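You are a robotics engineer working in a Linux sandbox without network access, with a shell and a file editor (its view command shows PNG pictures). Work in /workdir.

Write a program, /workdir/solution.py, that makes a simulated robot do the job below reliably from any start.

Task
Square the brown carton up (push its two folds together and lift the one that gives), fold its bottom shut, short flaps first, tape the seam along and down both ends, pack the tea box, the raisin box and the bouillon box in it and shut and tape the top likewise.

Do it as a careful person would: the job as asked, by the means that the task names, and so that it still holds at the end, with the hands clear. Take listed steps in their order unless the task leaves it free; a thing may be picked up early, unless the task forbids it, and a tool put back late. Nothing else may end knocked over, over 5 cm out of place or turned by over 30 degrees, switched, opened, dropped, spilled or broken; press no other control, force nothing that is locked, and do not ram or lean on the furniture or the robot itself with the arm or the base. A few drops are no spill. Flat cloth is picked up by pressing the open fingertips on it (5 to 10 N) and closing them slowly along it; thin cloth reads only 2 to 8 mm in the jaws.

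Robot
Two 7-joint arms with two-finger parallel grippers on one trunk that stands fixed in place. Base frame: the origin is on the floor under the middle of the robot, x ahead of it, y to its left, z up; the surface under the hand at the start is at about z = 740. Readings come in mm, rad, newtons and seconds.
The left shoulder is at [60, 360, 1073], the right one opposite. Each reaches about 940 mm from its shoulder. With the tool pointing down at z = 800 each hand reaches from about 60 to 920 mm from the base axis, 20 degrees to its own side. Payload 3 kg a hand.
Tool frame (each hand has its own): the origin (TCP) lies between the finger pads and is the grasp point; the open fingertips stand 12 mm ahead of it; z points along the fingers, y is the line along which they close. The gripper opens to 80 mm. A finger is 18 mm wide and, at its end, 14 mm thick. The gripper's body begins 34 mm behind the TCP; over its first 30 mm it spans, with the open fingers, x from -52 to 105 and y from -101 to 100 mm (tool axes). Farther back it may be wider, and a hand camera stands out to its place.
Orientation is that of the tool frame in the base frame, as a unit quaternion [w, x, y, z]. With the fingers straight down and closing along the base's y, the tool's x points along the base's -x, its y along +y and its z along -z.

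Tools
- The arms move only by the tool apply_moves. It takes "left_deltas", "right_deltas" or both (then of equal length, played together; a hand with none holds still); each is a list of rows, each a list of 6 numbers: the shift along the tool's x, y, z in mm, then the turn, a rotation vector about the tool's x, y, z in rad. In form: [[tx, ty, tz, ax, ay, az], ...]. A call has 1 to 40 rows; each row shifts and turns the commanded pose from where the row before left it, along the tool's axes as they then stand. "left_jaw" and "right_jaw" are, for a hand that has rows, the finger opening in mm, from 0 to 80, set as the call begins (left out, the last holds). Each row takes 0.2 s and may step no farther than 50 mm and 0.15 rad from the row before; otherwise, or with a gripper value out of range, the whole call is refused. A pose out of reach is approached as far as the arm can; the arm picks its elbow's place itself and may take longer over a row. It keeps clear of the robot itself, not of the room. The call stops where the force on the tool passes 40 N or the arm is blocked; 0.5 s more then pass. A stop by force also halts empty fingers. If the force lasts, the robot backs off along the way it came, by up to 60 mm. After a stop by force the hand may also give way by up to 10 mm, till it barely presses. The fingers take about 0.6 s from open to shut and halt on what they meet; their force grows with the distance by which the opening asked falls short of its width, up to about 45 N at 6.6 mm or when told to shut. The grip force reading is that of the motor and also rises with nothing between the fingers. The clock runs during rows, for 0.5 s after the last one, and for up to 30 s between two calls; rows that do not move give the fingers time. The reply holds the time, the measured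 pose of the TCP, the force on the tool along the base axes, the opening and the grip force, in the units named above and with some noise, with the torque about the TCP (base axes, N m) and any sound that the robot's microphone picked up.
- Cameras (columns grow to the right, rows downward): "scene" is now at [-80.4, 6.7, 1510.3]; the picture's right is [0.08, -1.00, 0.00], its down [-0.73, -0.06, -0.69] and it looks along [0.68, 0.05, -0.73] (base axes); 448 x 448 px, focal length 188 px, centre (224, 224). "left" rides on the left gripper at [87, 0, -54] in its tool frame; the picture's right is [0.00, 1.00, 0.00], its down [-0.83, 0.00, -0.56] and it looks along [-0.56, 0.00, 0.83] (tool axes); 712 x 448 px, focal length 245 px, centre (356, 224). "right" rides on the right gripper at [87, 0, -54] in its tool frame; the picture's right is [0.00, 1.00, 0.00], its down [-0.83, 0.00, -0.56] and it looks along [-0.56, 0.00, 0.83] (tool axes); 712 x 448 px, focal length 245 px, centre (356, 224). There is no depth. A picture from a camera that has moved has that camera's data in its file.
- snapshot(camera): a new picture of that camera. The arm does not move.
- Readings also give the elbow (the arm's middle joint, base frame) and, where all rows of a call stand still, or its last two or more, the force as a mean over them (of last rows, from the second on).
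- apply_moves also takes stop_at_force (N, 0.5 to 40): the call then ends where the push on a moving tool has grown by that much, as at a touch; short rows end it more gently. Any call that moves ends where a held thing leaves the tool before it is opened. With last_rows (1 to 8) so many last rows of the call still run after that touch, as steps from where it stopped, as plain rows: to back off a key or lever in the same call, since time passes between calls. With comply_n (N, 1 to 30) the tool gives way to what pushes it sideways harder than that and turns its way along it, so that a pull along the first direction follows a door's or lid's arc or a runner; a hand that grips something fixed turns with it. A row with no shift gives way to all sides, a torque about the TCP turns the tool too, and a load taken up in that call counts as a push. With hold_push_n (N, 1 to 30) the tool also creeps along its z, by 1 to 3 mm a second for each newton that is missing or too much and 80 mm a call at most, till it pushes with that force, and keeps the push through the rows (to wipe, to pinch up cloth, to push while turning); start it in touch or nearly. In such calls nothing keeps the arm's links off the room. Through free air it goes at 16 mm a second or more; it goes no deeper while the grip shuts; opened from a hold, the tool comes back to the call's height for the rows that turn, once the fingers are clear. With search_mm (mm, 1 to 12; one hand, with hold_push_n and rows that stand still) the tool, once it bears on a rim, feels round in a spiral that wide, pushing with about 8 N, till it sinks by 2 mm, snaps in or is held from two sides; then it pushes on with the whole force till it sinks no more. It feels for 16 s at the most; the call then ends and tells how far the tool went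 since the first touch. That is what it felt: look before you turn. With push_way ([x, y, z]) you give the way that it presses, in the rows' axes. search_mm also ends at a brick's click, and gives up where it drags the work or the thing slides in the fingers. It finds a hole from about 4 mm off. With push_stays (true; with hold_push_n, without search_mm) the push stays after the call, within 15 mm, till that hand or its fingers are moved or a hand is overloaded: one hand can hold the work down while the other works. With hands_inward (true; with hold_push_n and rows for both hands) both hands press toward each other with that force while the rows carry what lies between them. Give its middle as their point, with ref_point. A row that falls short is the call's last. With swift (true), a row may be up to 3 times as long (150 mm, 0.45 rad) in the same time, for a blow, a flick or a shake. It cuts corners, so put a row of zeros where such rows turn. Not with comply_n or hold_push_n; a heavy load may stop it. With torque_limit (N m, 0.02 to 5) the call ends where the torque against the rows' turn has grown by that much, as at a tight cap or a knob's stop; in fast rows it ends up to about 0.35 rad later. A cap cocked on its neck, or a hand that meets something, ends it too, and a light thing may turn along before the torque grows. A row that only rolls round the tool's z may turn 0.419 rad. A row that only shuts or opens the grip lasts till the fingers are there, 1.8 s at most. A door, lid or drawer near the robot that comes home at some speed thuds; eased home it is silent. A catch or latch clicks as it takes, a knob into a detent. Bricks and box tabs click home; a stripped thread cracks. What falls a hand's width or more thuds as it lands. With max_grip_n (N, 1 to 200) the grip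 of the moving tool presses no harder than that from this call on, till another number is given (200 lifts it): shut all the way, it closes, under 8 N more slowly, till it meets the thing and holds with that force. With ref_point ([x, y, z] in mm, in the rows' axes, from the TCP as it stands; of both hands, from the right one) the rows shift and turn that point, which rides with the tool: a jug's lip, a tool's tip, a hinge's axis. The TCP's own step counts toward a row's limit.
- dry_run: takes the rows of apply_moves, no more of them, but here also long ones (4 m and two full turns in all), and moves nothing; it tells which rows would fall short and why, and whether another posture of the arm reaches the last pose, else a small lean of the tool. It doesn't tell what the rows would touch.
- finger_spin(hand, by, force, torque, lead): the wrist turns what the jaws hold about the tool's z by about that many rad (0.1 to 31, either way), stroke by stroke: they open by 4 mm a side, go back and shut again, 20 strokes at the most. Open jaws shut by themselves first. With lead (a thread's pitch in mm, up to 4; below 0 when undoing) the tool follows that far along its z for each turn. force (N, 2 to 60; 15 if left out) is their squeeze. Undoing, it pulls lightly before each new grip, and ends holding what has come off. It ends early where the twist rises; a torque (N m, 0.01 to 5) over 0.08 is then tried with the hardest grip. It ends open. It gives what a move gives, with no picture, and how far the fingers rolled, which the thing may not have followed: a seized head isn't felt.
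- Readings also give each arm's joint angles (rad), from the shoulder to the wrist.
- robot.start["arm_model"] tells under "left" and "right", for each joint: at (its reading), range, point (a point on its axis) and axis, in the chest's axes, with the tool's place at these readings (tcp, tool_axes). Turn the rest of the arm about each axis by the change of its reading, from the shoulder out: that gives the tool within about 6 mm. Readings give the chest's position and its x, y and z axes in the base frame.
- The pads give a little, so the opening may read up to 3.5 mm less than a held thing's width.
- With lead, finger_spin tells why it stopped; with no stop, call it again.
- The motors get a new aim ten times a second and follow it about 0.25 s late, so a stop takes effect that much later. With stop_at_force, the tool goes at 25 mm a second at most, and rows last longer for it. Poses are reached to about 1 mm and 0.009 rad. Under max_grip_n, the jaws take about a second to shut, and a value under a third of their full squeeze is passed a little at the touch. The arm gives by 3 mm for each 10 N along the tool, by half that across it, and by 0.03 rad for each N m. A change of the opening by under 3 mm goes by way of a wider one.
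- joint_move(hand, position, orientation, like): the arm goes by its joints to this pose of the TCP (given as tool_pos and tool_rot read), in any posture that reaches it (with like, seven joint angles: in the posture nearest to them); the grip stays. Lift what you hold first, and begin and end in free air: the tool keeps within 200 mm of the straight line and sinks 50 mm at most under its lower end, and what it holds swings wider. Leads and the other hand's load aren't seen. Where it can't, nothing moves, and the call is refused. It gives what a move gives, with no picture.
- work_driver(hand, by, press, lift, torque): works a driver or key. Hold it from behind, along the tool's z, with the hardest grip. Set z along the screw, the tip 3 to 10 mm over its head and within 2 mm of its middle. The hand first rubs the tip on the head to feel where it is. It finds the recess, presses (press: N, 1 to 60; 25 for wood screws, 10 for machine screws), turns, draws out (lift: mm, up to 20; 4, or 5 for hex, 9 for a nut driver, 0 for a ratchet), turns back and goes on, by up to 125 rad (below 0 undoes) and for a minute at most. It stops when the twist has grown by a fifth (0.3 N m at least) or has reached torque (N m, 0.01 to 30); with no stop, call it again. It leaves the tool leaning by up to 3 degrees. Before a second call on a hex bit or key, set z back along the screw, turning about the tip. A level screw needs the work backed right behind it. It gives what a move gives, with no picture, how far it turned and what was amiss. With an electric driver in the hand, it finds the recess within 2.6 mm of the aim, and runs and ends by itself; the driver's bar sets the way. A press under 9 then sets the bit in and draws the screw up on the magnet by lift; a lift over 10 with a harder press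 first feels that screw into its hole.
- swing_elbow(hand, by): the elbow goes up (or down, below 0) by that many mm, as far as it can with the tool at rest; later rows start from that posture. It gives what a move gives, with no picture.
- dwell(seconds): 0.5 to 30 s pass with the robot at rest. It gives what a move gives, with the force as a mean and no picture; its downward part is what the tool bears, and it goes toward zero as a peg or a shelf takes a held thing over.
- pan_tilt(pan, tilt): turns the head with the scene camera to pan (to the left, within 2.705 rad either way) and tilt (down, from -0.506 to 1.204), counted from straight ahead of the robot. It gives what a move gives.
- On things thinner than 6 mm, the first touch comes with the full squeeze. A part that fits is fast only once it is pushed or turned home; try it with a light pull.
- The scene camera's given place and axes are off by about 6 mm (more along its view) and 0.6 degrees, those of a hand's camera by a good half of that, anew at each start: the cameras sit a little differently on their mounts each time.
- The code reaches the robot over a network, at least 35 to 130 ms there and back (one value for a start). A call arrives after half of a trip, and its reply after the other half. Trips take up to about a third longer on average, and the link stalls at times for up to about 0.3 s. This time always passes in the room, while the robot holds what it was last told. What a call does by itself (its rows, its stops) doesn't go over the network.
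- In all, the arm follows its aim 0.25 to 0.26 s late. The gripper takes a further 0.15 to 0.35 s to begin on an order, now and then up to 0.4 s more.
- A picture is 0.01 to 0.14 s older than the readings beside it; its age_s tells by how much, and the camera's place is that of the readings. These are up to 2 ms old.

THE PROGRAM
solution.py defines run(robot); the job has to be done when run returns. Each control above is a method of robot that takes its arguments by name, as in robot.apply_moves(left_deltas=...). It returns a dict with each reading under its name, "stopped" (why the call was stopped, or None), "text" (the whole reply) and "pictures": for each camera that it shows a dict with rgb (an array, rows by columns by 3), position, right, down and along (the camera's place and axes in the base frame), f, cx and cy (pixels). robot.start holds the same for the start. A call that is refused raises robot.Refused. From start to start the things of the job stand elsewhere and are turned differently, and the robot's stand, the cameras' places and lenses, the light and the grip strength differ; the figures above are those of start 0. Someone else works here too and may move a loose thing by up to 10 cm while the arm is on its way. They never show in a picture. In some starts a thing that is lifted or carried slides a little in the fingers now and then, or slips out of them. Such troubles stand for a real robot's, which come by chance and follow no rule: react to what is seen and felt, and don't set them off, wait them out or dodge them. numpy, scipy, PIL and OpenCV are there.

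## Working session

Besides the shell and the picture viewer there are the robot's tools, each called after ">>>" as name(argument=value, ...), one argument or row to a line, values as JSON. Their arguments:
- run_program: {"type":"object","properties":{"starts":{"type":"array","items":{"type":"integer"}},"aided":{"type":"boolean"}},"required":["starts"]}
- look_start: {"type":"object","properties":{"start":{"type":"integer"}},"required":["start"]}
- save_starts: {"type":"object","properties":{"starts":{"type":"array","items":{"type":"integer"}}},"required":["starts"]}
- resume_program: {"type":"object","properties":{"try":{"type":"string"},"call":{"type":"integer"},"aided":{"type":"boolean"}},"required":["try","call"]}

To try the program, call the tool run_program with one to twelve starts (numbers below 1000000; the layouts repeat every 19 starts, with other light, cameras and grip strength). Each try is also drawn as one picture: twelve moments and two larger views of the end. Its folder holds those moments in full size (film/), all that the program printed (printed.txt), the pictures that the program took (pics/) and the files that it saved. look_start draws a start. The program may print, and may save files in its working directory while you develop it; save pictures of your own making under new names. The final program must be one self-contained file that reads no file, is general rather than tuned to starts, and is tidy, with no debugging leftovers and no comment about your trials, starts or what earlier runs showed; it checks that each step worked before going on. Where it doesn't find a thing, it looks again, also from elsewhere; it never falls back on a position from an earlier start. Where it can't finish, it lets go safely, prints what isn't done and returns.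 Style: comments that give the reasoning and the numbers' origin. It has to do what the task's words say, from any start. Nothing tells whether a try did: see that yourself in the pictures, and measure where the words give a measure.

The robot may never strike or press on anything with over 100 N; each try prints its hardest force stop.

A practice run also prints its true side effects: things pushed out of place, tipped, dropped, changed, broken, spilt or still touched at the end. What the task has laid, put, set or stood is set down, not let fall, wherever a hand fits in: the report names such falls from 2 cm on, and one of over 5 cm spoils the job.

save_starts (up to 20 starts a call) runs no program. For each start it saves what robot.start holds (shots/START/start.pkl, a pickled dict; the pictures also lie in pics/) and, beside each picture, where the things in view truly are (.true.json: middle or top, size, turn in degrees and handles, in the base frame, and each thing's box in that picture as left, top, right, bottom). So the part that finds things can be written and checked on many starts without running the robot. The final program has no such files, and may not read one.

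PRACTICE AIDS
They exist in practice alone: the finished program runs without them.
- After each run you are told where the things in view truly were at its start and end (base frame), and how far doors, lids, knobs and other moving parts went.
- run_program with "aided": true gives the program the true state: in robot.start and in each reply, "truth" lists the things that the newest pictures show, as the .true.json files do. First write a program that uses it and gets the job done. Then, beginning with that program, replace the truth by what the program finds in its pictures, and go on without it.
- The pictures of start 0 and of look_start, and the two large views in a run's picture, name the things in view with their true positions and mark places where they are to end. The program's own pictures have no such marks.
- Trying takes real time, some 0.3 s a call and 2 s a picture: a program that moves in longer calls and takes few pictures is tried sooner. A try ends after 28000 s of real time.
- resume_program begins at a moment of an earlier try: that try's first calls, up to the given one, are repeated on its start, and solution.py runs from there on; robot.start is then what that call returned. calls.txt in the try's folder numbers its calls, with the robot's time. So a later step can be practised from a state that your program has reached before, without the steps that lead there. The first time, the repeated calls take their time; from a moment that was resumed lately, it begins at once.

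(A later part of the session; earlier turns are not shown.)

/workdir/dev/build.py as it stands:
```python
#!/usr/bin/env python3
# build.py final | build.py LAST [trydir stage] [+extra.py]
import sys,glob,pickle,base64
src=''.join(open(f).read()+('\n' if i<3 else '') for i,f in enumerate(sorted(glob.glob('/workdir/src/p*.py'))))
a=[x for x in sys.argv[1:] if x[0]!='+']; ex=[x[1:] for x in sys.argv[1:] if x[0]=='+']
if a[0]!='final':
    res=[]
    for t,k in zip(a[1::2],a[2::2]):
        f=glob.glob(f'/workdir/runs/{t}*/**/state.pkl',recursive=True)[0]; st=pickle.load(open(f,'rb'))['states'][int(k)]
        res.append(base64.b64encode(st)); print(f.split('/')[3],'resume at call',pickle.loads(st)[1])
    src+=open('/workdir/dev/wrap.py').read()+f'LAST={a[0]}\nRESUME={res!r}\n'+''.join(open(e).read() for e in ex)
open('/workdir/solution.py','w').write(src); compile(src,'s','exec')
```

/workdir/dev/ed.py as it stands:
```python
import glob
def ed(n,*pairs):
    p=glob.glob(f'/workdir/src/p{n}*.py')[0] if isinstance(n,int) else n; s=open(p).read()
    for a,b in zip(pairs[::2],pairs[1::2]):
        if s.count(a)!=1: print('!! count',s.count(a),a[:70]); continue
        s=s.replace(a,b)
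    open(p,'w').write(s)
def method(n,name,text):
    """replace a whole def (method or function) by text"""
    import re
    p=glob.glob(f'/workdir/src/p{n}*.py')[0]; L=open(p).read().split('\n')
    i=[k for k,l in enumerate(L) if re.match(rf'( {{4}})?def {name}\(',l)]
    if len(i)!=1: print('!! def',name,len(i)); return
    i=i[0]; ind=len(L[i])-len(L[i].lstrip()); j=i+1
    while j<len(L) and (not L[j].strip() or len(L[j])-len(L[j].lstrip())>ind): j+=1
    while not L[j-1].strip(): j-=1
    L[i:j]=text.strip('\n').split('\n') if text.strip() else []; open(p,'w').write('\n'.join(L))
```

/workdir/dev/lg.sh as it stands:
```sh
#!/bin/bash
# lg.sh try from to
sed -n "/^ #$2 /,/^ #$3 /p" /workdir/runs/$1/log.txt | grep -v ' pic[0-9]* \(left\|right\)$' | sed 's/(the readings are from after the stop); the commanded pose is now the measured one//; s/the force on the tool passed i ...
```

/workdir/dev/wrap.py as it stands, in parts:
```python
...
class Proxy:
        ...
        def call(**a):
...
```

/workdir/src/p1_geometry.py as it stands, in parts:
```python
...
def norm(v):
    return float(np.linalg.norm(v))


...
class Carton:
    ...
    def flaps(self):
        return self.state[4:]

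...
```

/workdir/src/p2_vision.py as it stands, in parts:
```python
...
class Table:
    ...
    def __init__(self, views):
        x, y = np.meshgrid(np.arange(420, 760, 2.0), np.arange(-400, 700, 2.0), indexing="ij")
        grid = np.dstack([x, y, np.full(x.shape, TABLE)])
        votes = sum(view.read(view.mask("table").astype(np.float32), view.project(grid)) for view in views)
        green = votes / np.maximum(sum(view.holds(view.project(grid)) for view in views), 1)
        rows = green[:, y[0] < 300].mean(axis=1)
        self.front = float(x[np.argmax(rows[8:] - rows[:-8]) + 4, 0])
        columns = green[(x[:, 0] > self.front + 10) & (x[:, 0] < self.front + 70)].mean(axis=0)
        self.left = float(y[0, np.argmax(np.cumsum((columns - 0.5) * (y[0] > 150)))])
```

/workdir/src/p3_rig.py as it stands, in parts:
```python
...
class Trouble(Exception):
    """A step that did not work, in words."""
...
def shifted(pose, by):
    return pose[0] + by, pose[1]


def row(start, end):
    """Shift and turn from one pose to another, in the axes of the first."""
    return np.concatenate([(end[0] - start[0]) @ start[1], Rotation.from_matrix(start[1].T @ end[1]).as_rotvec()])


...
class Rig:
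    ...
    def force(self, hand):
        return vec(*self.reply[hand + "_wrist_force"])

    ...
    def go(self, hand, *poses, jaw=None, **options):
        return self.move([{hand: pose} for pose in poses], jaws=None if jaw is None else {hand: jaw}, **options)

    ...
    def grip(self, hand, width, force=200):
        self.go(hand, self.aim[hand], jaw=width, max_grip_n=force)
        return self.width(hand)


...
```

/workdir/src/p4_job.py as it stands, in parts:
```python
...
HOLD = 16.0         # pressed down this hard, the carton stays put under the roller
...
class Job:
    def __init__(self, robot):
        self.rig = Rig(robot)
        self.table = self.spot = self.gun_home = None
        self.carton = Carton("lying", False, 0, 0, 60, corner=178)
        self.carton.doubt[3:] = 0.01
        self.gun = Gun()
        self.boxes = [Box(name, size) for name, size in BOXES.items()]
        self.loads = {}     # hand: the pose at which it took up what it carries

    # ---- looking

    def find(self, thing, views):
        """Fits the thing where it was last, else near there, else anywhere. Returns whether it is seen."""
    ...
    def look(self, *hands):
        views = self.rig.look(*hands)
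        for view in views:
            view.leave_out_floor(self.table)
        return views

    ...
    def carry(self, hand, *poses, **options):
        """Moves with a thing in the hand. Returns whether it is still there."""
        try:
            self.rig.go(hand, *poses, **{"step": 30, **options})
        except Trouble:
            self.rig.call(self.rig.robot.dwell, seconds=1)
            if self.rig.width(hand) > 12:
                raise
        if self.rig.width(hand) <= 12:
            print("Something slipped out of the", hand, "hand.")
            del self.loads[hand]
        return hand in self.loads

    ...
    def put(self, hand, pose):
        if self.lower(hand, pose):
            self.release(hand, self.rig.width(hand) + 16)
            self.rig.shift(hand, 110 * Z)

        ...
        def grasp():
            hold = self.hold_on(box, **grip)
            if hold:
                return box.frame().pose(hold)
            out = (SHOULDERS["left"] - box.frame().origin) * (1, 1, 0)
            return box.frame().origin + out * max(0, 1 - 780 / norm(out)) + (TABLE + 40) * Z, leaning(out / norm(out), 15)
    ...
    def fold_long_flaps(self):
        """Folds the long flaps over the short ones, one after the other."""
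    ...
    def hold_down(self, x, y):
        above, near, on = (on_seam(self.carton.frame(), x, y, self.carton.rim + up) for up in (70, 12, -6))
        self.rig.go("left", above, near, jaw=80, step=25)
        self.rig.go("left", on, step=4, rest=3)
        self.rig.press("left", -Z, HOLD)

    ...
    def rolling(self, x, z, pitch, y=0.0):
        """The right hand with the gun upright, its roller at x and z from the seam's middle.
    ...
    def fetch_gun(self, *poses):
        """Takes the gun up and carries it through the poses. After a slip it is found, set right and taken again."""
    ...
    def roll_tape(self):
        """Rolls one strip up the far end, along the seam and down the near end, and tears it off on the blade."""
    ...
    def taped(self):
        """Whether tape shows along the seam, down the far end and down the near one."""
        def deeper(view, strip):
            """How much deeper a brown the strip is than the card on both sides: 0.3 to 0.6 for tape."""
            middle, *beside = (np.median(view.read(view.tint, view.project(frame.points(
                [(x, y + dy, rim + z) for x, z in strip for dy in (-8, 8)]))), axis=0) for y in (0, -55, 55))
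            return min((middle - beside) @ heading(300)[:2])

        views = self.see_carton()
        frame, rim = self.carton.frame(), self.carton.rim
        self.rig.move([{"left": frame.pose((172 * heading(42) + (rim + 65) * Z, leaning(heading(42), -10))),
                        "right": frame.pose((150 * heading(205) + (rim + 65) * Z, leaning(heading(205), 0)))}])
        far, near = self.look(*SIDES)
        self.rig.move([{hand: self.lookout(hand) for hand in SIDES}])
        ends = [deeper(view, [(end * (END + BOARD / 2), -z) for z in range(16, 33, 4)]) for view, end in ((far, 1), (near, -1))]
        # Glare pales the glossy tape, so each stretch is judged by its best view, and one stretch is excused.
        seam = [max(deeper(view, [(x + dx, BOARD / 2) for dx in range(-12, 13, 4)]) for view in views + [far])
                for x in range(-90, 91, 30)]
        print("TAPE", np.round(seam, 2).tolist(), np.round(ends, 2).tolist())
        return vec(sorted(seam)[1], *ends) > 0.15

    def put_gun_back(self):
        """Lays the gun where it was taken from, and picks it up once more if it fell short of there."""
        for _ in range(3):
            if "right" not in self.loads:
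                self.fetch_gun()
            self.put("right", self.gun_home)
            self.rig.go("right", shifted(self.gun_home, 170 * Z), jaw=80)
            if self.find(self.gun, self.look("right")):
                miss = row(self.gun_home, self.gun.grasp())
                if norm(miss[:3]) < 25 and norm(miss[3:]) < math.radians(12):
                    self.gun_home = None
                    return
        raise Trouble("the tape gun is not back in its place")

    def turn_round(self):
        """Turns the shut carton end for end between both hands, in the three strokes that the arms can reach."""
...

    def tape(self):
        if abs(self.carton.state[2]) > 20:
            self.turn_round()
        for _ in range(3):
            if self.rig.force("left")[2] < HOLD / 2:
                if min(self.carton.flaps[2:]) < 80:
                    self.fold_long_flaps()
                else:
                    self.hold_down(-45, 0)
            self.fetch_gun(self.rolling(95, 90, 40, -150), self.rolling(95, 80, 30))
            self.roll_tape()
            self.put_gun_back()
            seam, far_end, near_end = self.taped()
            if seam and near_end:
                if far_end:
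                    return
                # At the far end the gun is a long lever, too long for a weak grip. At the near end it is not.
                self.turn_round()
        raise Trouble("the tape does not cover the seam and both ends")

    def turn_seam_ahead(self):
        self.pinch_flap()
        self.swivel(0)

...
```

```bash
cd /workdir && python3 - <<'E'
import sys; sys.path.insert(0,'dev')
from ed import *
ed(4,'''so each stretch is judged by its best view, and one stretch is excused.''','''so each stretch is judged by its better view, and two of seven are excused.''',
'for view in views + [far])','for view in views)','sorted(seam)[1], *ends) > 0.15','sorted(seam)[2], *ends) > 0.13')
E
cat dev/gl.sh; dev/lg.sh 063_start67 131 175 200 | cut -c1-200
```

```text
#!/bin/bash
/workdir/dev/lg.sh $1 ${2:-12} ${3:-999} 190 | grep -v "take R[^|]*$\|seek R[^|]*$\|hover R[^|]*$" | sed 's/ carton([^ ]*//; s/ [A-Z][a-zA-Z]=[-0-9]*//g; s/tape gun //; s/\(0.0, \)\+/../g; s/ [0-9]*s / /'
 #131 292s roll_tape L(714,21,933)F(0,-1,18)w80 R(360,-22,926)F(-6,0,-4)w22 heard=rip | gun(405,-23,938)y-2t90 
 #132 294s press L(714,21,933)F(1,0,18)w80 R(362,-22,926)F(-8,1,-4)w23 | gun(408,-23,937)y-2t90 
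 #133 297s roll_tape L(714,21,933)F(1,0,19)w80 R(334,-22,927)F(0,0,-4)w23 | gun(380,-23,938)y-2t90 
 #134 301s roll_tape L(714,21,933)F(1,0,19)w80 R(391,-23,1051)F(0,0,-4)w22 | gun(430,-24,1025)y-3t89 
 #135 303s roll_tape L(714,21,933)F(0,0,18)w80 R(372,-23,1051)F(0,0,-4)w22 heard=snap | gun(410,-23,1025)y-3t89 
 #136 305s roll_tape L(579,111,1107)w80 R(372,-23,1051)F(0,0,-4)w22 | carton(659,51,866)y-179t90 gun(410,-24,1025)y-3t89 
 #137 308s roll_tape R(545,-256,1155)F(0,1,-5)w22 | gun(584,-257,1129)y-3t89 
 #138 313s lower R(720,-596,842)w22 heard=thud STOP stopped in row 21 (right hand):  at 40 N  | gun(745,-595,788)y16t55 
 #139 315s lower | gun(749,-587,769)y20 
Trying again to tape the bottom: stopped in row 21 (right hand):  at 40 N 
 #140 316s let_go R(719,-597,961)w22
 #141 319s lower R(718,-595,809)w22
 #142 320s lower R(718,-595,803)F(-1,-1,2)w22 TOUCH
 #143 322s release R(718,-595,804)w38 | gun(749,-585,769)y19 
 #144 323s put R(718,-597,914)w38
 #145 325s let_go L(574,122,1155)w80 R(703,-596,1050)w38
 #146 329s see_carton L(579,112,1107)w0 R(580,-170,1108)w0
  FIND#148 carton ok q[0.94] (656,-25,1,88,87,90,86,85) err(-0.2 1.2 -0.4)
 #149 332s hold_down L(610,-23,943)F(2,0,-1)w80
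 #150 334s hold_down L(610,-24,933)F(-2,-1,18)w80 | Ft=1 
 #151 338s hover L(610,-23,933)F(-1,-2,20)w80 R(718,-595,928)w80
  FIND#152 tape gun ok q[0.95] (749,-584,18,0) err(-0.2 0.6 -0.6)
 #153 340s hover L(610,-23,933)F(-1,0,18)w80 R(716,-612,929)w80
  FIND#154 tape gun ok q[1.0] (749,-584,19,0) err(-0.1 0.5 -0.4)
 #155 342s take L(610,-23,933)F(-2,0,18)w80 R(715,-614,814)w38
 #156 345s take L(610,-23,933)F(-2,0,17)w80 R(715,-614,770)w38
 #157 346s take L(610,-23,933)F(-1,0,17)w80 R(714,-614,770)F(0,-1,2)w22 | gun(749,-584,769)y19 
 #158 348s take L(610,-23,933)F(-3,0,17)w80 R(715,-614,949)F(0,0,-4)w22 | gun(750,-584,948)y18 
 #159 353s fetch_gun L(610,-23,933)F(-1,0,16)w80 R(691,-26,1172)F(-1,0,-4)w22 | gun(727,-25,1144)y0t90 
 #160 358s roll_tape L(611,-24,933)F(-2,0,17)w80 R(826,-24,1054)F(0,0,-4)w22 | gun(843,-24,1012)y-121t89 
 #161 360s roll_tape L(611,-24,933)F(-2,-1,16)w80 R(807,-24,1055)F(4,-1,-3)w22 | gun(825,-24,1013)y-25t89 
 #162 362s press L(611,-24,933)F(-1,0,15)w80 R(804,-25,1055)F(4,0,-4)w22 heard=rip | gun(823,-24,1013)y-16t89 
 #163 364s press L(611,-24,933)F(-3,0,16)w80 R(801,-25,1055)F(3,1,-3)w22 | gun(821,-24,1013)y-12t89 
 #164 366s press L(611,-24,933)F(-3,0,16)w80 R(797,-25,1055)F(4,0,-5)w23 | gun(818,-24,1013)y-11t89 
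 #165 368s press L(611,-24,933)F(-2,-1,16)w80 R(794,-25,1055)F(4,0,-4)w23 | gun(815,-24,1014)y-11t89 
 #166 373s roll_tape L(611,-24,933)F(-2,0,17)w80 R(746,-25,1113)F(4,1,0)w25 heard=rip, rip | gun(776,-25,1076)y-4t88 
 #167 375s roll_tape L(611,-24,933)F(-2,0,15)w80 R(746,-25,1115)F(4,0,0)w25 | gun(776,-25,1078)y-5t88 
 #168 377s roll_tape L(611,-24,933)F(-2,-1,15)w80 R(745,-25,1117)F(2,0,1)w25 | gun(774,-25,1079)y-5t88 
 #169 378s roll_tape L(611,-24,933)F(-2,-1,15)w80 R(745,-24,1119)w22 heard=rip | gun(767,-24,1077)y-5t89 
 #170 380s press L(611,-24,933)F(0,-1,16)w80 R(744,-25,1118)F(-1,0,7)w22 | gun(767,-24,1077)y-4t89 
 #171 384s roll_tape L(611,-23,933)F(-1,1,16)w80 R(688,-25,1118)F(1,0,9)w22 heard=rip | gun(711,-24,1078)y-3t90 
 #172 385s press L(611,-23,933)F(-2,0,16)w80 R(688,-25,1118)F(1,0,3)w22 | gun(711,-25,1077)y-3t90 
 #173 387s press L(611,-23,933)F(-2,0,16)w80 R(687,-25,1118)F(2,0,4)w22 | gun(710,-25,1077)y-3t90 
 #174 389s roll_tape L(689,98,1004)w80 R(687,-25,1118)F(-1,0,6)w22 | carton(659,53,866)y-179t90 gun(710,-24,1077)y-4t89 Ft=3 
 #175 393s roll_tape R(561,-26,1118)F(1,0,6)w22 heard=rip, rip | carton(659,52,866)y-179t90 gun(589,-26,1080)y-1t90 
```

```bash
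cd /workdir && python3 - <<'E'
import sys; sys.path.insert(0,'dev')
from ed import *
ed(4,'''            self.rig.call(self.rig.robot.dwell, seconds=1)
''','''            # A stop halts empty fingers too, so only shutting them again tells whether they are empty.
            self.rig.go(hand, self.rig.aim[hand], jaw=0, rest=6)
''','''        self.loads = {}     # hand: the pose at which it took up what it carries
''','''        self.loads = {}         # hand: the pose at which it took up what it carries
        self.fresh_tape = False     # a strip is on that has not been looked at yet
''')
method(4,'tape','''
    def tape(self):
        if abs(self.carton.state[2]) > 20:
            self.turn_round()
        for _ in range(3):
            if not self.fresh_tape:
                if min(self.carton.flaps[2:]) < 80 and self.rig.force("left")[2] < HOLD / 2:
                    self.fold_long_flaps()
                if self.rig.force("left")[2] < HOLD / 2:
                    self.hold_down(-45, 0)
                self.fetch_gun(self.rolling(95, 90, 40, -150), self.rolling(95, 80, 30))
                self.roll_tape()
                self.fresh_tape = True
            self.put_gun_back()
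            seam, far_end, near_end = self.taped()
            self.fresh_tape = False
            if seam and near_end:
                if far_end:
                    return
                # At the far end the gun is a long lever, too long for a weak grip. At the near end it is not.
                self.turn_round()
        raise Trouble("the tape does not cover the seam and both ends")
''')
method(4,'put_gun_back','''
    def put_gun_back(self):
        """Lays the gun where it was taken from, and picks it up once more if it fell short of there."""
        for _ in range(3):
            if "right" not in self.loads:
                self.fetch_gun()
            self.put("right", self.gun_home)
            self.rig.go("right", shifted(self.gun_home, 170 * Z), jaw=80)
            if self.find(self.gun, self.look("right")):
                miss = row(self.gun_home, self.gun.grasp())
                if norm(miss[:3]) < 25 and norm(miss[3:]) < math.radians(12):
                    self.gun_home = None
                    return
        raise Trouble("the tape gun is not back in its place")
''')
E
python3 dev/build.py 99
```

```text
(no output)
```

>>> run_program(
  starts=[75,59,77,90,94,82,83,84,85],
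  aided=true,
)

```text
start 75: the program ran to its end; ended at 750 s after 382 calls; force stops 2, the hardest at 67 N; side effects: carton back top is still touched; carton front top is still touched; picture: runs/070_start75/film.png
truly, at the start (base frame, mm): brown carton middle [727.0, -218.0, 742.0], turned -88.0 degrees; tea box middle [663.0, 27.0, 760.0], turned 178.0 degrees; brown carton inside top [682.0, -220.0, 818.0], turned -88.0 degrees; raisin box middle [834.0, 49.0, 755.0], turned -6.0 degrees; bouillon box middle [707.0, 115.0, 756.0], turned 171.0 degrees; brown carton left bottom flap middle [641.0, -191.0, 748.0], turned to 0.0 degrees (shut 90.0, open 0.0); brown carton front bottom flap middle [638.0, -221.0, 742.0], turned to 0.0 degrees (shut 90.0, open 0.0); brown carton back bottom flap middle [644.0, -371.0, 751.0], turned to 0.0 degrees (shut 90.0, open 0.0); brown carton right bottom flap middle [650.0, -401.0, 744.0], turned to -0.0 degrees (shut 90.0, open 0.0); brown carton left wall middle [726.0, -188.0, 748.0], turned to 2.0 degrees (shut 90.0, open 0.0); brown carton back wall middle [733.0, -368.0, 751.0], turned to 178.0 degrees (shut 90.0, open 0.0)
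truly, at the end (base frame, mm): brown carton middle [668.0, 61.0, 792.0], turned -10.0 degrees; tea box middle [659.0, -14.0, 763.0], turned 81.0 degrees; raisin box middle [601.0, -3.0, 762.0], turned -102.0 degrees; brown carton left top flap middle [591.0, -2.0, 839.0], turned to 89.5 degrees (shut 90.0, open 0.0); brown carton front top flap middle [662.0, 24.0, 849.0], turned to 81.6 degrees (shut 90.0, open 0.0); brown carton back top flap middle [655.0, -54.0, 849.0], turned to 80.4 degrees (shut 90.0, open 0.0); brown carton left wall middle [553.0, 2.0, 792.0], turned to 87.4 degrees (shut 90.0, open 0.0); brown carton right top flap middle [726.0, -28.0, 840.0], turned to 89.5 degrees (shut 90.0, open 0.0); brown carton back wall middle [649.0, -92.0, 792.0], turned to 92.6 degrees (shut 90.0, open 0.0); brown carton left bottom flap middle [591.0, -2.0, 745.0], turned to 89.7 degrees (shut 90.0, open 0.0); red tape gun middle [847.0, -137.0, 767.0], turned 10.0 degrees; leaflet middle [1113.0, -218.0, 873.0], turned -90.0 degrees
truly, parts that move: brown carton left bottom flap turns from 90 (shut) to 0 (open) degrees: 0 at the start, 0 to 111.9 on the way, 89.7 at the end; brown carton front bottom flap turns from 90 (shut) to 0 (open) degrees: 0 at the start, -1.5 to 90.3 on the way, 90 at the end; brown carton back bottom flap turns from 90 (shut) to 0 (open) degrees: 0 at the start, -1.2 to 90.3 on the way, 90 at the end; brown carton right bottom flap turns from 90 (shut) to 0 (open) degrees: -0 at the start, -0 to 112.5 on the way, 89.7 at the end; brown carton left wall turns from 90 (shut) to 0 (open) degrees: 2 at the start, 2 to 130.6 on the way, 87.4 at the end; brown carton back wall turns from 90 (shut) to 0 (open) degrees: 178 at the start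, 49.4 to 178 on the way, 92.6 at the end; brown carton back top flap turns from 90 (shut) to 0 (open) degrees: 0 at the start, -0.9 to 90.3 on the way, 80.4 at the end; brown carton front top flap turns from 90 (shut) to 0 (open) degrees: 0 at the start, -125.1 to 90.3 on the way, 81.6 at the end
FAIL 19 Trouble('the tape gun would not stay in the hand')

start 59: the program ran to its end; ended at 699 s after 355 calls; force stops 2, the hardest at 57 N; side effects: carton back top is still touched; carton front top is still touched; picture: runs/070_start59/film.png
truly, at the start (base frame, mm): brown carton middle [651.0, -151.0, 742.0], turned -89.0 degrees; tea box middle [619.0, 147.0, 760.0], turned -176.0 degrees; brown carton inside top [606.0, -152.0, 818.0], turned -89.0 degrees; raisin box middle [745.0, 49.0, 755.0], turned 168.0 degrees; bouillon box middle [765.0, 165.0, 756.0], turned -156.0 degrees; brown carton back bottom flap middle [566.0, -303.0, 751.0], turned to 0.0 degrees (shut 90.0, open 0.0); brown carton back wall middle [655.0, -301.0, 751.0], turned to 178.0 degrees (shut 90.0, open 0.0); brown carton front bottom flap middle [562.0, -153.0, 742.0], turned to 0.0 degrees (shut 90.0, open 0.0); brown carton left bottom flap middle [565.0, -123.0, 748.0], turned to 0.0 degrees (shut 90.0, open 0.0); brown carton left wall middle [650.0, -121.0, 748.0], turned to 2.0 degrees (shut 90.0, open 0.0); brown carton back top flap middle [744.0, -298.0, 751.0], turned to 0.0 degrees (shut 90.0, open 0.0); brown carton front top flap middle [740.0, -149.0, 742.0], turned to 0.0 degrees (shut 90.0, open 0.0); brown carton left top flap middle [735.0, -119.0, 748.0], turned to 0.0 degrees (shut 90.0, open 0.0); red tape gun middle [768.0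, -516.0, 769.0], turned 24.0 degrees
truly, at the end (base frame, mm): brown carton middle [640.0, 63.0, 792.0], turned -8.0 degrees; brown carton left top flap middle [564.0, -2.0, 839.0], turned to 89.6 degrees (shut 90.0, open 0.0); brown carton front top flap middle [635.0, 25.0, 846.0], turned to 84.9 degrees (shut 90.0, open 0.0); brown carton back top flap middle [630.0, -53.0, 846.0], turned to 86.2 degrees (shut 90.0, open 0.0); brown carton left wall middle [527.0, 2.0, 792.0], turned to 87.4 degrees (shut 90.0, open 0.0); brown carton right top flap middle [700.0, -25.0, 839.0], turned to 89.6 degrees (shut 90.0, open 0.0); brown carton back wall middle [624.0, -90.0, 792.0], turned to 92.6 degrees (shut 90.0, open 0.0); brown carton right wall middle [738.0, -29.0, 792.0], turned to 87.4 degrees (shut 90.0, open 0.0); brown carton back bottom flap middle [630.0, -52.0, 742.0], turned to 90.0 degrees (shut 90.0, open 0.0); red tape gun middle [829.0, -89.0, 767.0], turned 47.0 degrees; leaflet middle [1084.0, -219.0, 873.0], turned -97.0 degrees
truly, parts that move: brown carton back bottom flap turns from 90 (shut) to 0 (open) degrees: 0 at the start, -0.4 to 90.3 on the way, 90 at the end; brown carton back wall turns from 90 (shut) to 0 (open) degrees: 178 at the start, 48.4 to 178 on the way, 92.6 at the end; brown carton front bottom flap turns from 90 (shut) to 0 (open) degrees: 0 at the start, -0.5 to 90.3 on the way, 90 at the end; brown carton left bottom flap turns from 90 (shut) to 0 (open) degrees: 0 at the start, 0 to 116.1 on the way, 89.7 at the end; brown carton left wall turns from 90 (shut) to 0 (open) degrees: 2 at the start, 2 to 131.6 on the way, 87.4 at the end; brown carton back top flap turns from 90 (shut) to 0 (open) degrees: 0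 at the start, -0.9 to 90.3 on the way, 86.2 at the end; brown carton front top flap turns from 90 (shut) to 0 (open) degrees: 0 at the start, -126.2 to 90.3 on the way, 84.9 at the end; brown carton left top flap turns from 90 (shut) to 0 (open) degrees: 0 at the start, -118.7 to 113.9 on the way, 89.6 at the end
FAIL 19 Trouble('the tape gun would not stay in the hand')

start 77: the program ran to its end; ended at 693 s after 320 calls; force stops 0; side effects: none; picture: runs/070_start77/film.png
truly, at the start (base frame, mm): brown carton middle [773.0, -269.0, 742.0], turned -111.0 degrees; tea box middle [723.0, 14.0, 760.0], turned 32.0 degrees; brown carton inside top [731.0, -253.0, 818.0], turned -111.0 degrees; raisin box middle [832.0, -16.0, 755.0], turned -99.0 degrees; bouillon box middle [746.0, 189.0, 756.0], turned 85.0 degrees; brown carton back bottom flap middle [635.0, -376.0, 751.0], turned to 0.0 degrees (shut 90.0, open 0.0); brown carton right bottom flap middle [628.0, -405.0, 744.0], turned to -0.0 degrees (shut 90.0, open 0.0); brown carton front bottom flap middle [690.0, -237.0, 742.0], turned to 0.0 degrees (shut 90.0, open 0.0); brown carton back wall middle [718.0, -409.0, 751.0], turned to 178.0 degrees (shut 90.0, open 0.0); brown carton left bottom flap middle [705.0, -210.0, 748.0], turned to 0.0 degrees (shut 90.0, open 0.0); brown carton left wall middle [784.0, -241.0, 748.0], turned to 2.0 degrees (shut 90.0, open 0.0); brown carton back top flap middle [801.0, -441.0, 751.0], turned to 0.0 degrees (shut 90.0, open 0.0)
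truly, at the end (base frame, mm): brown carton middle [668.0, 50.0, 792.0], turned 0.0 degrees; brown carton front top flap middle [668.0, 11.0, 843.0], turned to 90.3 degrees (shut 90.0, open 0.0); brown carton back top flap middle [675.0, -66.0, 843.0], turned to 90.1 degrees (shut 90.0, open 0.0); brown carton left top flap middle [603.0, -26.0, 839.0], turned to 90.0 degrees (shut 90.0, open 0.0); brown carton back wall middle [675.0, -104.0, 792.0], turned to 92.5 degrees (shut 90.0, open 0.0); brown carton right top flap middle [740.0, -29.0, 839.0], turned to 90.0 degrees (shut 90.0, open 0.0); brown carton left wall middle [565.0, -28.0, 792.0], turned to 87.5 degrees (shut 90.0, open 0.0); brown carton right wall middle [778.0, -27.0, 792.0], turned to 87.5 degrees (shut 90.0, open 0.0)
truly, parts that move: brown carton back bottom flap turns from 90 (shut) to 0 (open) degrees: 0 at the start, -0.8 to 90.3 on the way, 90 at the end; brown carton right bottom flap turns from 90 (shut) to 0 (open) degrees: -0 at the start, -0 to 116.4 on the way, 89.7 at the end; brown carton front bottom flap turns from 90 (shut) to 0 (open) degrees: 0 at the start, -1.2 to 90.3 on the way, 90 at the end; brown carton back wall turns from 90 (shut) to 0 (open) degrees: 178 at the start, 47 to 178 on the way, 92.5 at the end; brown carton left bottom flap turns from 90 (shut) to 0 (open) degrees: 0 at the start, 0 to 112.5 on the way, 89.7 at the end; brown carton left wall turns from 90 (shut) to 0 (open) degrees: 2 at the start, 2 to 133 on the way, 87.5 at the end; brown carton back top flap turns from 90 (shut) to 0 (open) degrees: 0 at the start, -0.7 to 90.3 on the way, 90.1 at the end; brown carton front top flap turns from 90 (shut) to 0 (open) degrees: 0 at the start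, -127.8 to 90.3 on the way, 90.3 at the end
ok

start 90: the program ran to its end; ended at 732 s after 342 calls; force stops 0; side effects: none; picture: runs/070_start90/film.png
truly, at the start (base frame, mm): brown carton middle [764.0, -213.0, 742.0], turned -100.0 degrees; tea box middle [736.0, 12.0, 760.0], turned 100.0 degrees; brown carton inside top [720.0, -206.0, 818.0], turned -100.0 degrees; raisin box middle [875.0, 80.0, 755.0], turned 5.0 degrees; bouillon box middle [754.0, 198.0, 756.0], turned -29.0 degrees; brown carton back bottom flap middle [650.0, -346.0, 751.0], turned to 0.0 degrees (shut 90.0, open 0.0); brown carton right bottom flap middle [649.0, -376.0, 744.0], turned to -0.0 degrees (shut 90.0, open 0.0); brown carton front bottom flap middle [676.0, -198.0, 742.0], turned to 0.0 degrees (shut 90.0, open 0.0); brown carton left bottom flap middle [685.0, -169.0, 748.0], turned to 0.0 degrees (shut 90.0, open 0.0); brown carton back wall middle [738.0, -361.0, 751.0], turned to 178.0 degrees (shut 90.0, open 0.0); brown carton left wall middle [769.0, -184.0, 748.0], turned to 2.0 degrees (shut 90.0, open 0.0); brown carton back top flap middle [825.0, -376.0, 751.0], turned to 0.0 degrees (shut 90.0, open 0.0)
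truly, at the end (base frame, mm): brown carton middle [666.0, 50.0, 792.0], turned 0.0 degrees; brown carton front top flap middle [666.0, 12.0, 843.0], turned to 90.3 degrees (shut 90.0, open 0.0); brown carton back top flap middle [672.0, -65.0, 843.0], turned to 90.2 degrees (shut 90.0, open 0.0); brown carton left top flap middle [600.0, -25.0, 839.0], turned to 90.0 degrees (shut 90.0, open 0.0); brown carton back wall middle [672.0, -104.0, 792.0], turned to 92.6 degrees (shut 90.0, open 0.0); brown carton right top flap middle [738.0, -28.0, 839.0], turned to 90.0 degrees (shut 90.0, open 0.0); brown carton left wall middle [562.0, -27.0, 792.0], turned to 87.4 degrees (shut 90.0, open 0.0); brown carton right wall middle [776.0, -27.0, 792.0], turned to 87.4 degrees (shut 90.0, open 0.0)
truly, parts that move: brown carton back bottom flap turns from 90 (shut) to 0 (open) degrees: 0 at the start, -0.7 to 90.3 on the way, 90 at the end; brown carton right bottom flap turns from 90 (shut) to 0 (open) degrees: -0 at the start, -0 to 111.1 on the way, 89.7 at the end; brown carton front bottom flap turns from 90 (shut) to 0 (open) degrees: 0 at the start, -1.1 to 90.3 on the way, 90 at the end; brown carton left bottom flap turns from 90 (shut) to 0 (open) degrees: 0 at the start, 0 to 115.4 on the way, 89.7 at the end; brown carton back wall turns from 90 (shut) to 0 (open) degrees: 178 at the start, 47.5 to 178 on the way, 92.6 at the end; brown carton left wall turns from 90 (shut) to 0 (open) degrees: 2 at the start, 2 to 132.5 on the way, 87.4 at the end; brown carton back top flap turns from 90 (shut) to 0 (open) degrees: 0 at the start, -0.7 to 90.3 on the way, 90.2 at the end; brown carton front top flap turns from 90 (shut) to 0 (open) degrees: 0 at the start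, -126.4 to 90.3 on the way, 90.3 at the end
ok

start 94: the program ran to its end; ended at 636 s after 297 calls; force stops 0; side effects: none; picture: runs/070_start94/film.png
truly, at the start (base frame, mm): brown carton middle [727.0, -218.0, 742.0], turned -88.0 degrees; tea box middle [663.0, 27.0, 760.0], turned 178.0 degrees; brown carton inside top [682.0, -220.0, 818.0], turned -88.0 degrees; raisin box middle [834.0, 49.0, 755.0], turned -6.0 degrees; bouillon box middle [707.0, 115.0, 756.0], turned 171.0 degrees; brown carton back bottom flap middle [644.0, -371.0, 751.0], turned to 0.0 degrees (shut 90.0, open 0.0); brown carton front bottom flap middle [638.0, -221.0, 742.0], turned to 0.0 degrees (shut 90.0, open 0.0); brown carton left bottom flap middle [641.0, -191.0, 748.0], turned to 0.0 degrees (shut 90.0, open 0.0); brown carton back wall middle [733.0, -368.0, 751.0], turned to 178.0 degrees (shut 90.0, open 0.0); brown carton left wall middle [726.0, -188.0, 748.0], turned to 2.0 degrees (shut 90.0, open 0.0); brown carton back top flap middle [822.0, -364.0, 751.0], turned to 0.0 degrees (shut 90.0, open 0.0); brown carton front top flap middle [816.0, -214.0, 742.0], turned to 0.0 degrees (shut 90.0, open 0.0); brown carton left top flap middle [811.0, -184.0, 748.0], turned to 0.0 degrees (shut 90.0, open 0.0)
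truly, at the end (base frame, mm): brown carton middle [664.0, 50.0, 792.0], turned 0.0 degrees; brown carton front top flap middle [664.0, 12.0, 843.0], turned to 90.3 degrees (shut 90.0, open 0.0); brown carton back top flap middle [670.0, -65.0, 843.0], turned to 90.2 degrees (shut 90.0, open 0.0); brown carton left top flap middle [599.0, -26.0, 839.0], turned to 90.0 degrees (shut 90.0, open 0.0); brown carton back wall middle [671.0, -103.0, 792.0], turned to 92.3 degrees (shut 90.0, open 0.0); brown carton right top flap middle [736.0, -27.0, 839.0], turned to 90.0 degrees (shut 90.0, open 0.0); brown carton left wall middle [560.0, -27.0, 792.0], turned to 87.7 degrees (shut 90.0, open 0.0); brown carton right wall middle [774.0, -26.0, 792.0], turned to 87.7 degrees (shut 90.0, open 0.0)
truly, parts that move: brown carton back bottom flap turns from 90 (shut) to 0 (open) degrees: 0 at the start, -0.8 to 90.3 on the way, 90 at the end; brown carton front bottom flap turns from 90 (shut) to 0 (open) degrees: 0 at the start, -0.5 to 90.3 on the way, 90 at the end; brown carton left bottom flap turns from 90 (shut) to 0 (open) degrees: 0 at the start, 0 to 115.2 on the way, 89.7 at the end; brown carton back wall turns from 90 (shut) to 0 (open) degrees: 178 at the start, 45.4 to 178 on the way, 92.3 at the end; brown carton left wall turns from 90 (shut) to 0 (open) degrees: 2 at the start, 2 to 134.6 on the way, 87.7 at the end; brown carton back top flap turns from 90 (shut) to 0 (open) degrees: 0 at the start, -1.3 to 90.3 on the way, 90.2 at the end; brown carton front top flap turns from 90 (shut) to 0 (open) degrees: 0 at the start, -126 to 90.3 on the way, 90.3 at the end; brown carton left top flap turns from 90 (shut) to 0 (open) degrees: 0 at the start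, -117 to 113.5 on the way, 90 at the end
ok

start 82: the program ran to its end; ended at 656 s after 303 calls; force stops 0; side effects: give raisin was dropped, not set down; picture: runs/070_start82/film.png
truly, at the start (base frame, mm): brown carton middle [665.0, -10.0, 742.0], turned -94.0 degrees; tea box middle [907.0, 113.0, 760.0], turned -10.0 degrees; brown carton inside top [620.0, -6.0, 818.0], turned -94.0 degrees; raisin box middle [873.0, 258.0, 755.0], turned 142.0 degrees; bouillon box middle [665.0, 231.0, 756.0], turned 61.0 degrees; brown carton back wall middle [653.0, -159.0, 751.0], turned to 178.0 degrees (shut 90.0, open 0.0); brown carton back top flap middle [742.0, -166.0, 751.0], turned to 0.0 degrees (shut 90.0, open 0.0); brown carton back bottom flap middle [565.0, -152.0, 751.0], turned to 0.0 degrees (shut 90.0, open 0.0); brown carton right bottom flap middle [566.0, -183.0, 744.0], turned to -0.0 degrees (shut 90.0, open 0.0); brown carton front top flap middle [753.0, -17.0, 742.0], turned to 0.0 degrees (shut 90.0, open 0.0); brown carton left wall middle [667.0, 20.0, 748.0], turned to 2.0 degrees (shut 90.0, open 0.0); brown carton left top flap middle [752.0, 14.0, 748.0], turned to 0.0 degrees (shut 90.0, open 0.0); brown carton front bottom flap middle [576.0, -3.0, 742.0], turned to 0.0 degrees (shut 90.0, open 0.0); brown carton left bottom flap middle [582.0, 27.0, 748.0], turned to 0.0 degrees (shut 90.0, open 0.0); red tape gun middle [775.0, -449.0, 769.0], turned 34.0 degrees
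truly, at the end (base frame, mm): brown carton middle [640.0, 49.0, 792.0], turned 1.0 degrees; brown carton front top flap middle [641.0, 11.0, 843.0], turned to 90.3 degrees (shut 90.0, open 0.0); brown carton back top flap middle [648.0, -66.0, 843.0], turned to 90.1 degrees (shut 90.0, open 0.0); brown carton left top flap middle [576.0, -27.0, 839.0], turned to 90.0 degrees (shut 90.0, open 0.0); brown carton back wall middle [648.0, -104.0, 792.0], turned to 92.6 degrees (shut 90.0, open 0.0); brown carton right top flap middle [713.0, -29.0, 839.0], turned to 90.0 degrees (shut 90.0, open 0.0); brown carton left wall middle [537.0, -29.0, 792.0], turned to 87.4 degrees (shut 90.0, open 0.0); brown carton right wall middle [751.0, -27.0, 792.0], turned to 87.4 degrees (shut 90.0, open 0.0); red tape gun middle [775.0, -447.0, 769.0], turned 34.0 degrees
truly, parts that move: brown carton back wall turns from 90 (shut) to 0 (open) degrees: 178 at the start, 46.8 to 178 on the way, 92.6 at the end; brown carton back top flap turns from 90 (shut) to 0 (open) degrees: 0 at the start, -0.8 to 90.3 on the way, 90.1 at the end; brown carton back bottom flap turns from 90 (shut) to 0 (open) degrees: 0 at the start, -0.6 to 90.3 on the way, 90 at the end; brown carton right bottom flap turns from 90 (shut) to 0 (open) degrees: -0 at the start, -0 to 113.9 on the way, 89.7 at the end; brown carton front top flap turns from 90 (shut) to 0 (open) degrees: 0 at the start, -124.8 to 90.3 on the way, 90.3 at the end; brown carton left wall turns from 90 (shut) to 0 (open) degrees: 2 at the start, 2 to 133.2 on the way, 87.4 at the end; brown carton left top flap turns from 90 (shut) to 0 (open) degrees: 0 at the start, -117.6 to 113.4 on the way, 90 at the end; brown carton front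 bottom flap turns from 90 (shut) to 0 (open) degrees: 0 at the start, -0.7 to 90.3 on the way, 90 at the end
ok

start 83: the program ran to its end; ended at 674 s after 321 calls; force stops 0; side effects: none; picture: runs/070_start83/film.png
truly, at the start (base frame, mm): tea box middle [632.0, 131.0, 760.0], turned 120.0 degrees; brown carton inside top [794.0, -224.0, 818.0], turned -159.0 degrees; raisin box middle [727.0, -18.0, 755.0], turned 151.0 degrees; bouillon box middle [773.0, 170.0, 756.0], turned 154.0 degrees; brown carton right wall middle [642.0, -331.0, 744.0], turned to 2.0 degrees (shut 90.0, open 0.0); brown carton right top flap middle [673.0, -410.0, 744.0], turned to -0.0 degrees (shut 90.0, open 0.0); brown carton back wall middle [670.0, -320.0, 751.0], turned to 178.0 degrees (shut 90.0, open 0.0); brown carton back top flap middle [703.0, -403.0, 751.0], turned to 0.0 degrees (shut 90.0, open 0.0); brown carton right bottom flap middle [611.0, -252.0, 744.0], turned to -0.0 degrees (shut 90.0, open 0.0); brown carton back bottom flap middle [638.0, -237.0, 751.0], turned to 0.0 degrees (shut 90.0, open 0.0); brown carton front top flap middle [842.0, -348.0, 742.0], turned to 0.0 degrees (shut 90.0, open 0.0); red tape gun middle [790.0, -616.0, 769.0], turned 29.0 degrees; brown carton front bottom flap middle [778.0, -183.0, 742.0], turned to 0.0 degrees (shut 90.0, open 0.0); brown carton left wall middle [838.0, -255.0, 748.0], turned to 2.0 degrees (shut 90.0, open 0.0); brown carton left top flap middle [869.0, -334.0, 748.0], turned to 0.0 degrees (shut 90.0, open 0.0); brown carton left bottom flap middle [807.0, -176.0, 748.0], turned to 0.0 degrees (shut 90.0, open 0.0)
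truly, at the end (base frame, mm): brown carton middle [641.0, 49.0, 792.0], turned 0.0 degrees; brown carton front top flap middle [641.0, 11.0, 843.0], turned to 90.3 degrees (shut 90.0, open 0.0); brown carton back top flap middle [648.0, -66.0, 843.0], turned to 90.1 degrees (shut 90.0, open 0.0); brown carton left top flap middle [576.0, -26.0, 839.0], turned to 90.0 degrees (shut 90.0, open 0.0); brown carton back wall middle [648.0, -104.0, 792.0], turned to 92.6 degrees (shut 90.0, open 0.0); brown carton right top flap middle [713.0, -29.0, 839.0], turned to 90.0 degrees (shut 90.0, open 0.0); brown carton left wall middle [538.0, -28.0, 792.0], turned to 87.4 degrees (shut 90.0, open 0.0); brown carton right wall middle [752.0, -27.0, 792.0], turned to 87.4 degrees (shut 90.0, open 0.0)
truly, parts that move: brown carton right wall turns from 90 (shut) to 0 (open) degrees: 2 at the start, 2 to 133.5 on the way, 87.4 at the end; brown carton right top flap turns from 90 (shut) to 0 (open) degrees: -0 at the start, -117.1 to 112.5 on the way, 90 at the end; brown carton back wall turns from 90 (shut) to 0 (open) degrees: 178 at the start, 46.5 to 178 on the way, 92.6 at the end; brown carton back top flap turns from 90 (shut) to 0 (open) degrees: 0 at the start, -0.9 to 90.3 on the way, 90.1 at the end; brown carton right bottom flap turns from 90 (shut) to 0 (open) degrees: -0 at the start, -0 to 114.3 on the way, 89.7 at the end; brown carton back bottom flap turns from 90 (shut) to 0 (open) degrees: 0 at the start, -1.4 to 90.3 on the way, 90 at the end; brown carton front top flap turns from 90 (shut) to 0 (open) degrees: 0 at the start, -124.8 to 90.3 on the way, 90.3 at the end; brown carton front bottom flap turns from 90 (shut) to 0 (open) degrees: 0 at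 the start, -1.4 to 90.3 on the way, 90 at the end
ok

start 84: the program ran to its end; ended at 644 s after 303 calls; force stops 0; side effects: none; picture: runs/070_start84/film.png
truly, at the start (base frame, mm): brown carton middle [645.0, -267.0, 742.0], turned -66.0 degrees; tea box middle [647.0, 82.0, 760.0], turned 167.0 degrees; brown carton inside top [605.0, -285.0, 818.0], turned -66.0 degrees; raisin box middle [622.0, -84.0, 755.0], turned -161.0 degrees; bouillon box middle [772.0, 46.0, 756.0], turned 171.0 degrees; brown carton back bottom flap middle [624.0, -440.0, 751.0], turned to 0.0 degrees (shut 90.0, open 0.0); brown carton front bottom flap middle [564.0, -303.0, 742.0], turned to 0.0 degrees (shut 90.0, open 0.0); brown carton left bottom flap middle [556.0, -273.0, 748.0], turned to 0.0 degrees (shut 90.0, open 0.0); brown carton back wall middle [705.0, -404.0, 751.0], turned to 178.0 degrees (shut 90.0, open 0.0); brown carton left wall middle [633.0, -239.0, 748.0], turned to 2.0 degrees (shut 90.0, open 0.0); brown carton back top flap middle [787.0, -369.0, 751.0], turned to 0.0 degrees (shut 90.0, open 0.0); brown carton left top flap middle [711.0, -205.0, 748.0], turned to 0.0 degrees (shut 90.0, open 0.0); brown carton front top flap middle [727.0, -231.0, 742.0], turned to 0.0 degrees (shut 90.0, open 0.0)
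truly, at the end (base frame, mm): brown carton middle [639.0, 50.0, 792.0], turned 1.0 degrees; brown carton front top flap middle [640.0, 12.0, 843.0], turned to 90.3 degrees (shut 90.0, open 0.0); brown carton back top flap middle [648.0, -65.0, 843.0], turned to 90.1 degrees (shut 90.0, open 0.0); brown carton left top flap middle [575.0, -26.0, 839.0], turned to 90.0 degrees (shut 90.0, open 0.0); brown carton back wall middle [648.0, -103.0, 792.0], turned to 92.6 degrees (shut 90.0, open 0.0); brown carton right top flap middle [713.0, -27.0, 839.0], turned to 90.0 degrees (shut 90.0, open 0.0); brown carton left wall middle [537.0, -29.0, 792.0], turned to 87.4 degrees (shut 90.0, open 0.0); brown carton right wall middle [751.0, -25.0, 792.0], turned to 87.4 degrees (shut 90.0, open 0.0); leaflet middle [977.0, -199.0, 873.0], turned -81.0 degrees
truly, parts that move: brown carton back bottom flap turns from 90 (shut) to 0 (open) degrees: 0 at the start, -1.1 to 90.3 on the way, 90 at the end; brown carton front bottom flap turns from 90 (shut) to 0 (open) degrees: 0 at the start, -1.2 to 90.3 on the way, 90 at the end; brown carton left bottom flap turns from 90 (shut) to 0 (open) degrees: 0 at the start, 0 to 115.3 on the way, 89.7 at the end; brown carton back wall turns from 90 (shut) to 0 (open) degrees: 178 at the start, 47.6 to 178 on the way, 92.6 at the end; brown carton left wall turns from 90 (shut) to 0 (open) degrees: 2 at the start, 2 to 132.4 on the way, 87.4 at the end; brown carton back top flap turns from 90 (shut) to 0 (open) degrees: 0 at the start, -1 to 90.3 on the way, 90.1 at the end; brown carton left top flap turns from 90 (shut) to 0 (open) degrees: 0 at the start, -117.3 to 114.4 on the way, 90 at the end; brown carton front top flap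 turns from 90 (shut) to 0 (open) degrees: 0 at the start, -126.8 to 90.3 on the way, 90.3 at the end
ok

start 85: the program ran to its end; ended at 705 s after 319 calls; force stops 0; side effects: none; picture: runs/070_start85/film.png
truly, at the start (base frame, mm): tea box middle [590.0, -45.0, 760.0], turned -165.0 degrees; brown carton inside top [797.0, -232.0, 818.0], turned -172.0 degrees; raisin box middle [793.0, -64.0, 755.0], turned -75.0 degrees; bouillon box middle [754.0, 132.0, 756.0], turned 164.0 degrees; brown carton right top flap middle [637.0, -385.0, 744.0], turned to -0.0 degrees (shut 90.0, open 0.0); brown carton right wall middle [625.0, -301.0, 744.0], turned to 2.0 degrees (shut 90.0, open 0.0); brown carton back top flap middle [667.0, -385.0, 751.0], turned to 0.0 degrees (shut 90.0, open 0.0); brown carton back wall middle [655.0, -297.0, 751.0], turned to 178.0 degrees (shut 90.0, open 0.0); brown carton right bottom flap middle [613.0, -217.0, 744.0], turned to -0.0 degrees (shut 90.0, open 0.0); brown carton back bottom flap middle [642.0, -209.0, 751.0], turned to 0.0 degrees (shut 90.0, open 0.0); brown carton front top flap middle [816.0, -364.0, 742.0], turned to 0.0 degrees (shut 90.0, open 0.0); brown carton left top flap middle [845.0, -356.0, 748.0], turned to 0.0 degrees (shut 90.0, open 0.0); brown carton left wall middle [833.0, -271.0, 748.0], turned to 2.0 degrees (shut 90.0, open 0.0); brown carton front bottom flap middle [791.0, -188.0, 742.0], turned to 0.0 degrees (shut 90.0, open 0.0); brown carton left bottom flap middle [821.0, -187.0, 748.0], turned to 0.0 degrees (shut 90.0, open 0.0); red tape gun middle [754.0, -666.0, 769.0], turned 10.0 degrees
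truly, at the end (base frame, mm): brown carton middle [639.0, 52.0, 792.0], turned 1.0 degrees; brown carton front top flap middle [640.0, 14.0, 843.0], turned to 90.3 degrees (shut 90.0, open 0.0); brown carton back top flap middle [648.0, -63.0, 843.0], turned to 90.1 degrees (shut 90.0, open 0.0); brown carton left top flap middle [575.0, -24.0, 839.0], turned to 90.0 degrees (shut 90.0, open 0.0); brown carton back wall middle [648.0, -101.0, 792.0], turned to 92.5 degrees (shut 90.0, open 0.0); brown carton right top flap middle [713.0, -25.0, 839.0], turned to 90.0 degrees (shut 90.0, open 0.0); brown carton left wall middle [537.0, -26.0, 792.0], turned to 87.5 degrees (shut 90.0, open 0.0); brown carton right wall middle [751.0, -23.0, 792.0], turned to 87.5 degrees (shut 90.0, open 0.0)
truly, parts that move: brown carton right top flap turns from 90 (shut) to 0 (open) degrees: -0 at the start, -118.3 to 114.1 on the way, 90 at the end; brown carton right wall turns from 90 (shut) to 0 (open) degrees: 2 at the start, 2 to 131.8 on the way, 87.5 at the end; brown carton back top flap turns from 90 (shut) to 0 (open) degrees: 0 at the start, -0.9 to 90.3 on the way, 90.1 at the end; brown carton back wall turns from 90 (shut) to 0 (open) degrees: 178 at the start, 48.3 to 178 on the way, 92.5 at the end; brown carton right bottom flap turns from 90 (shut) to 0 (open) degrees: -0 at the start, -0 to 113.4 on the way, 89.7 at the end; brown carton back bottom flap turns from 90 (shut) to 0 (open) degrees: 0 at the start, -0.7 to 90.3 on the way, 90 at the end; brown carton front top flap turns from 90 (shut) to 0 (open) degrees: 0 at the start, -128.6 to 90.3 on the way, 90.3 at the end; brown carton left top flap turns from 90 (shut) to 0 (open) degrees: 0 at the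 start, -115.9 to 113.7 on the way, 90 at the end
ok
```

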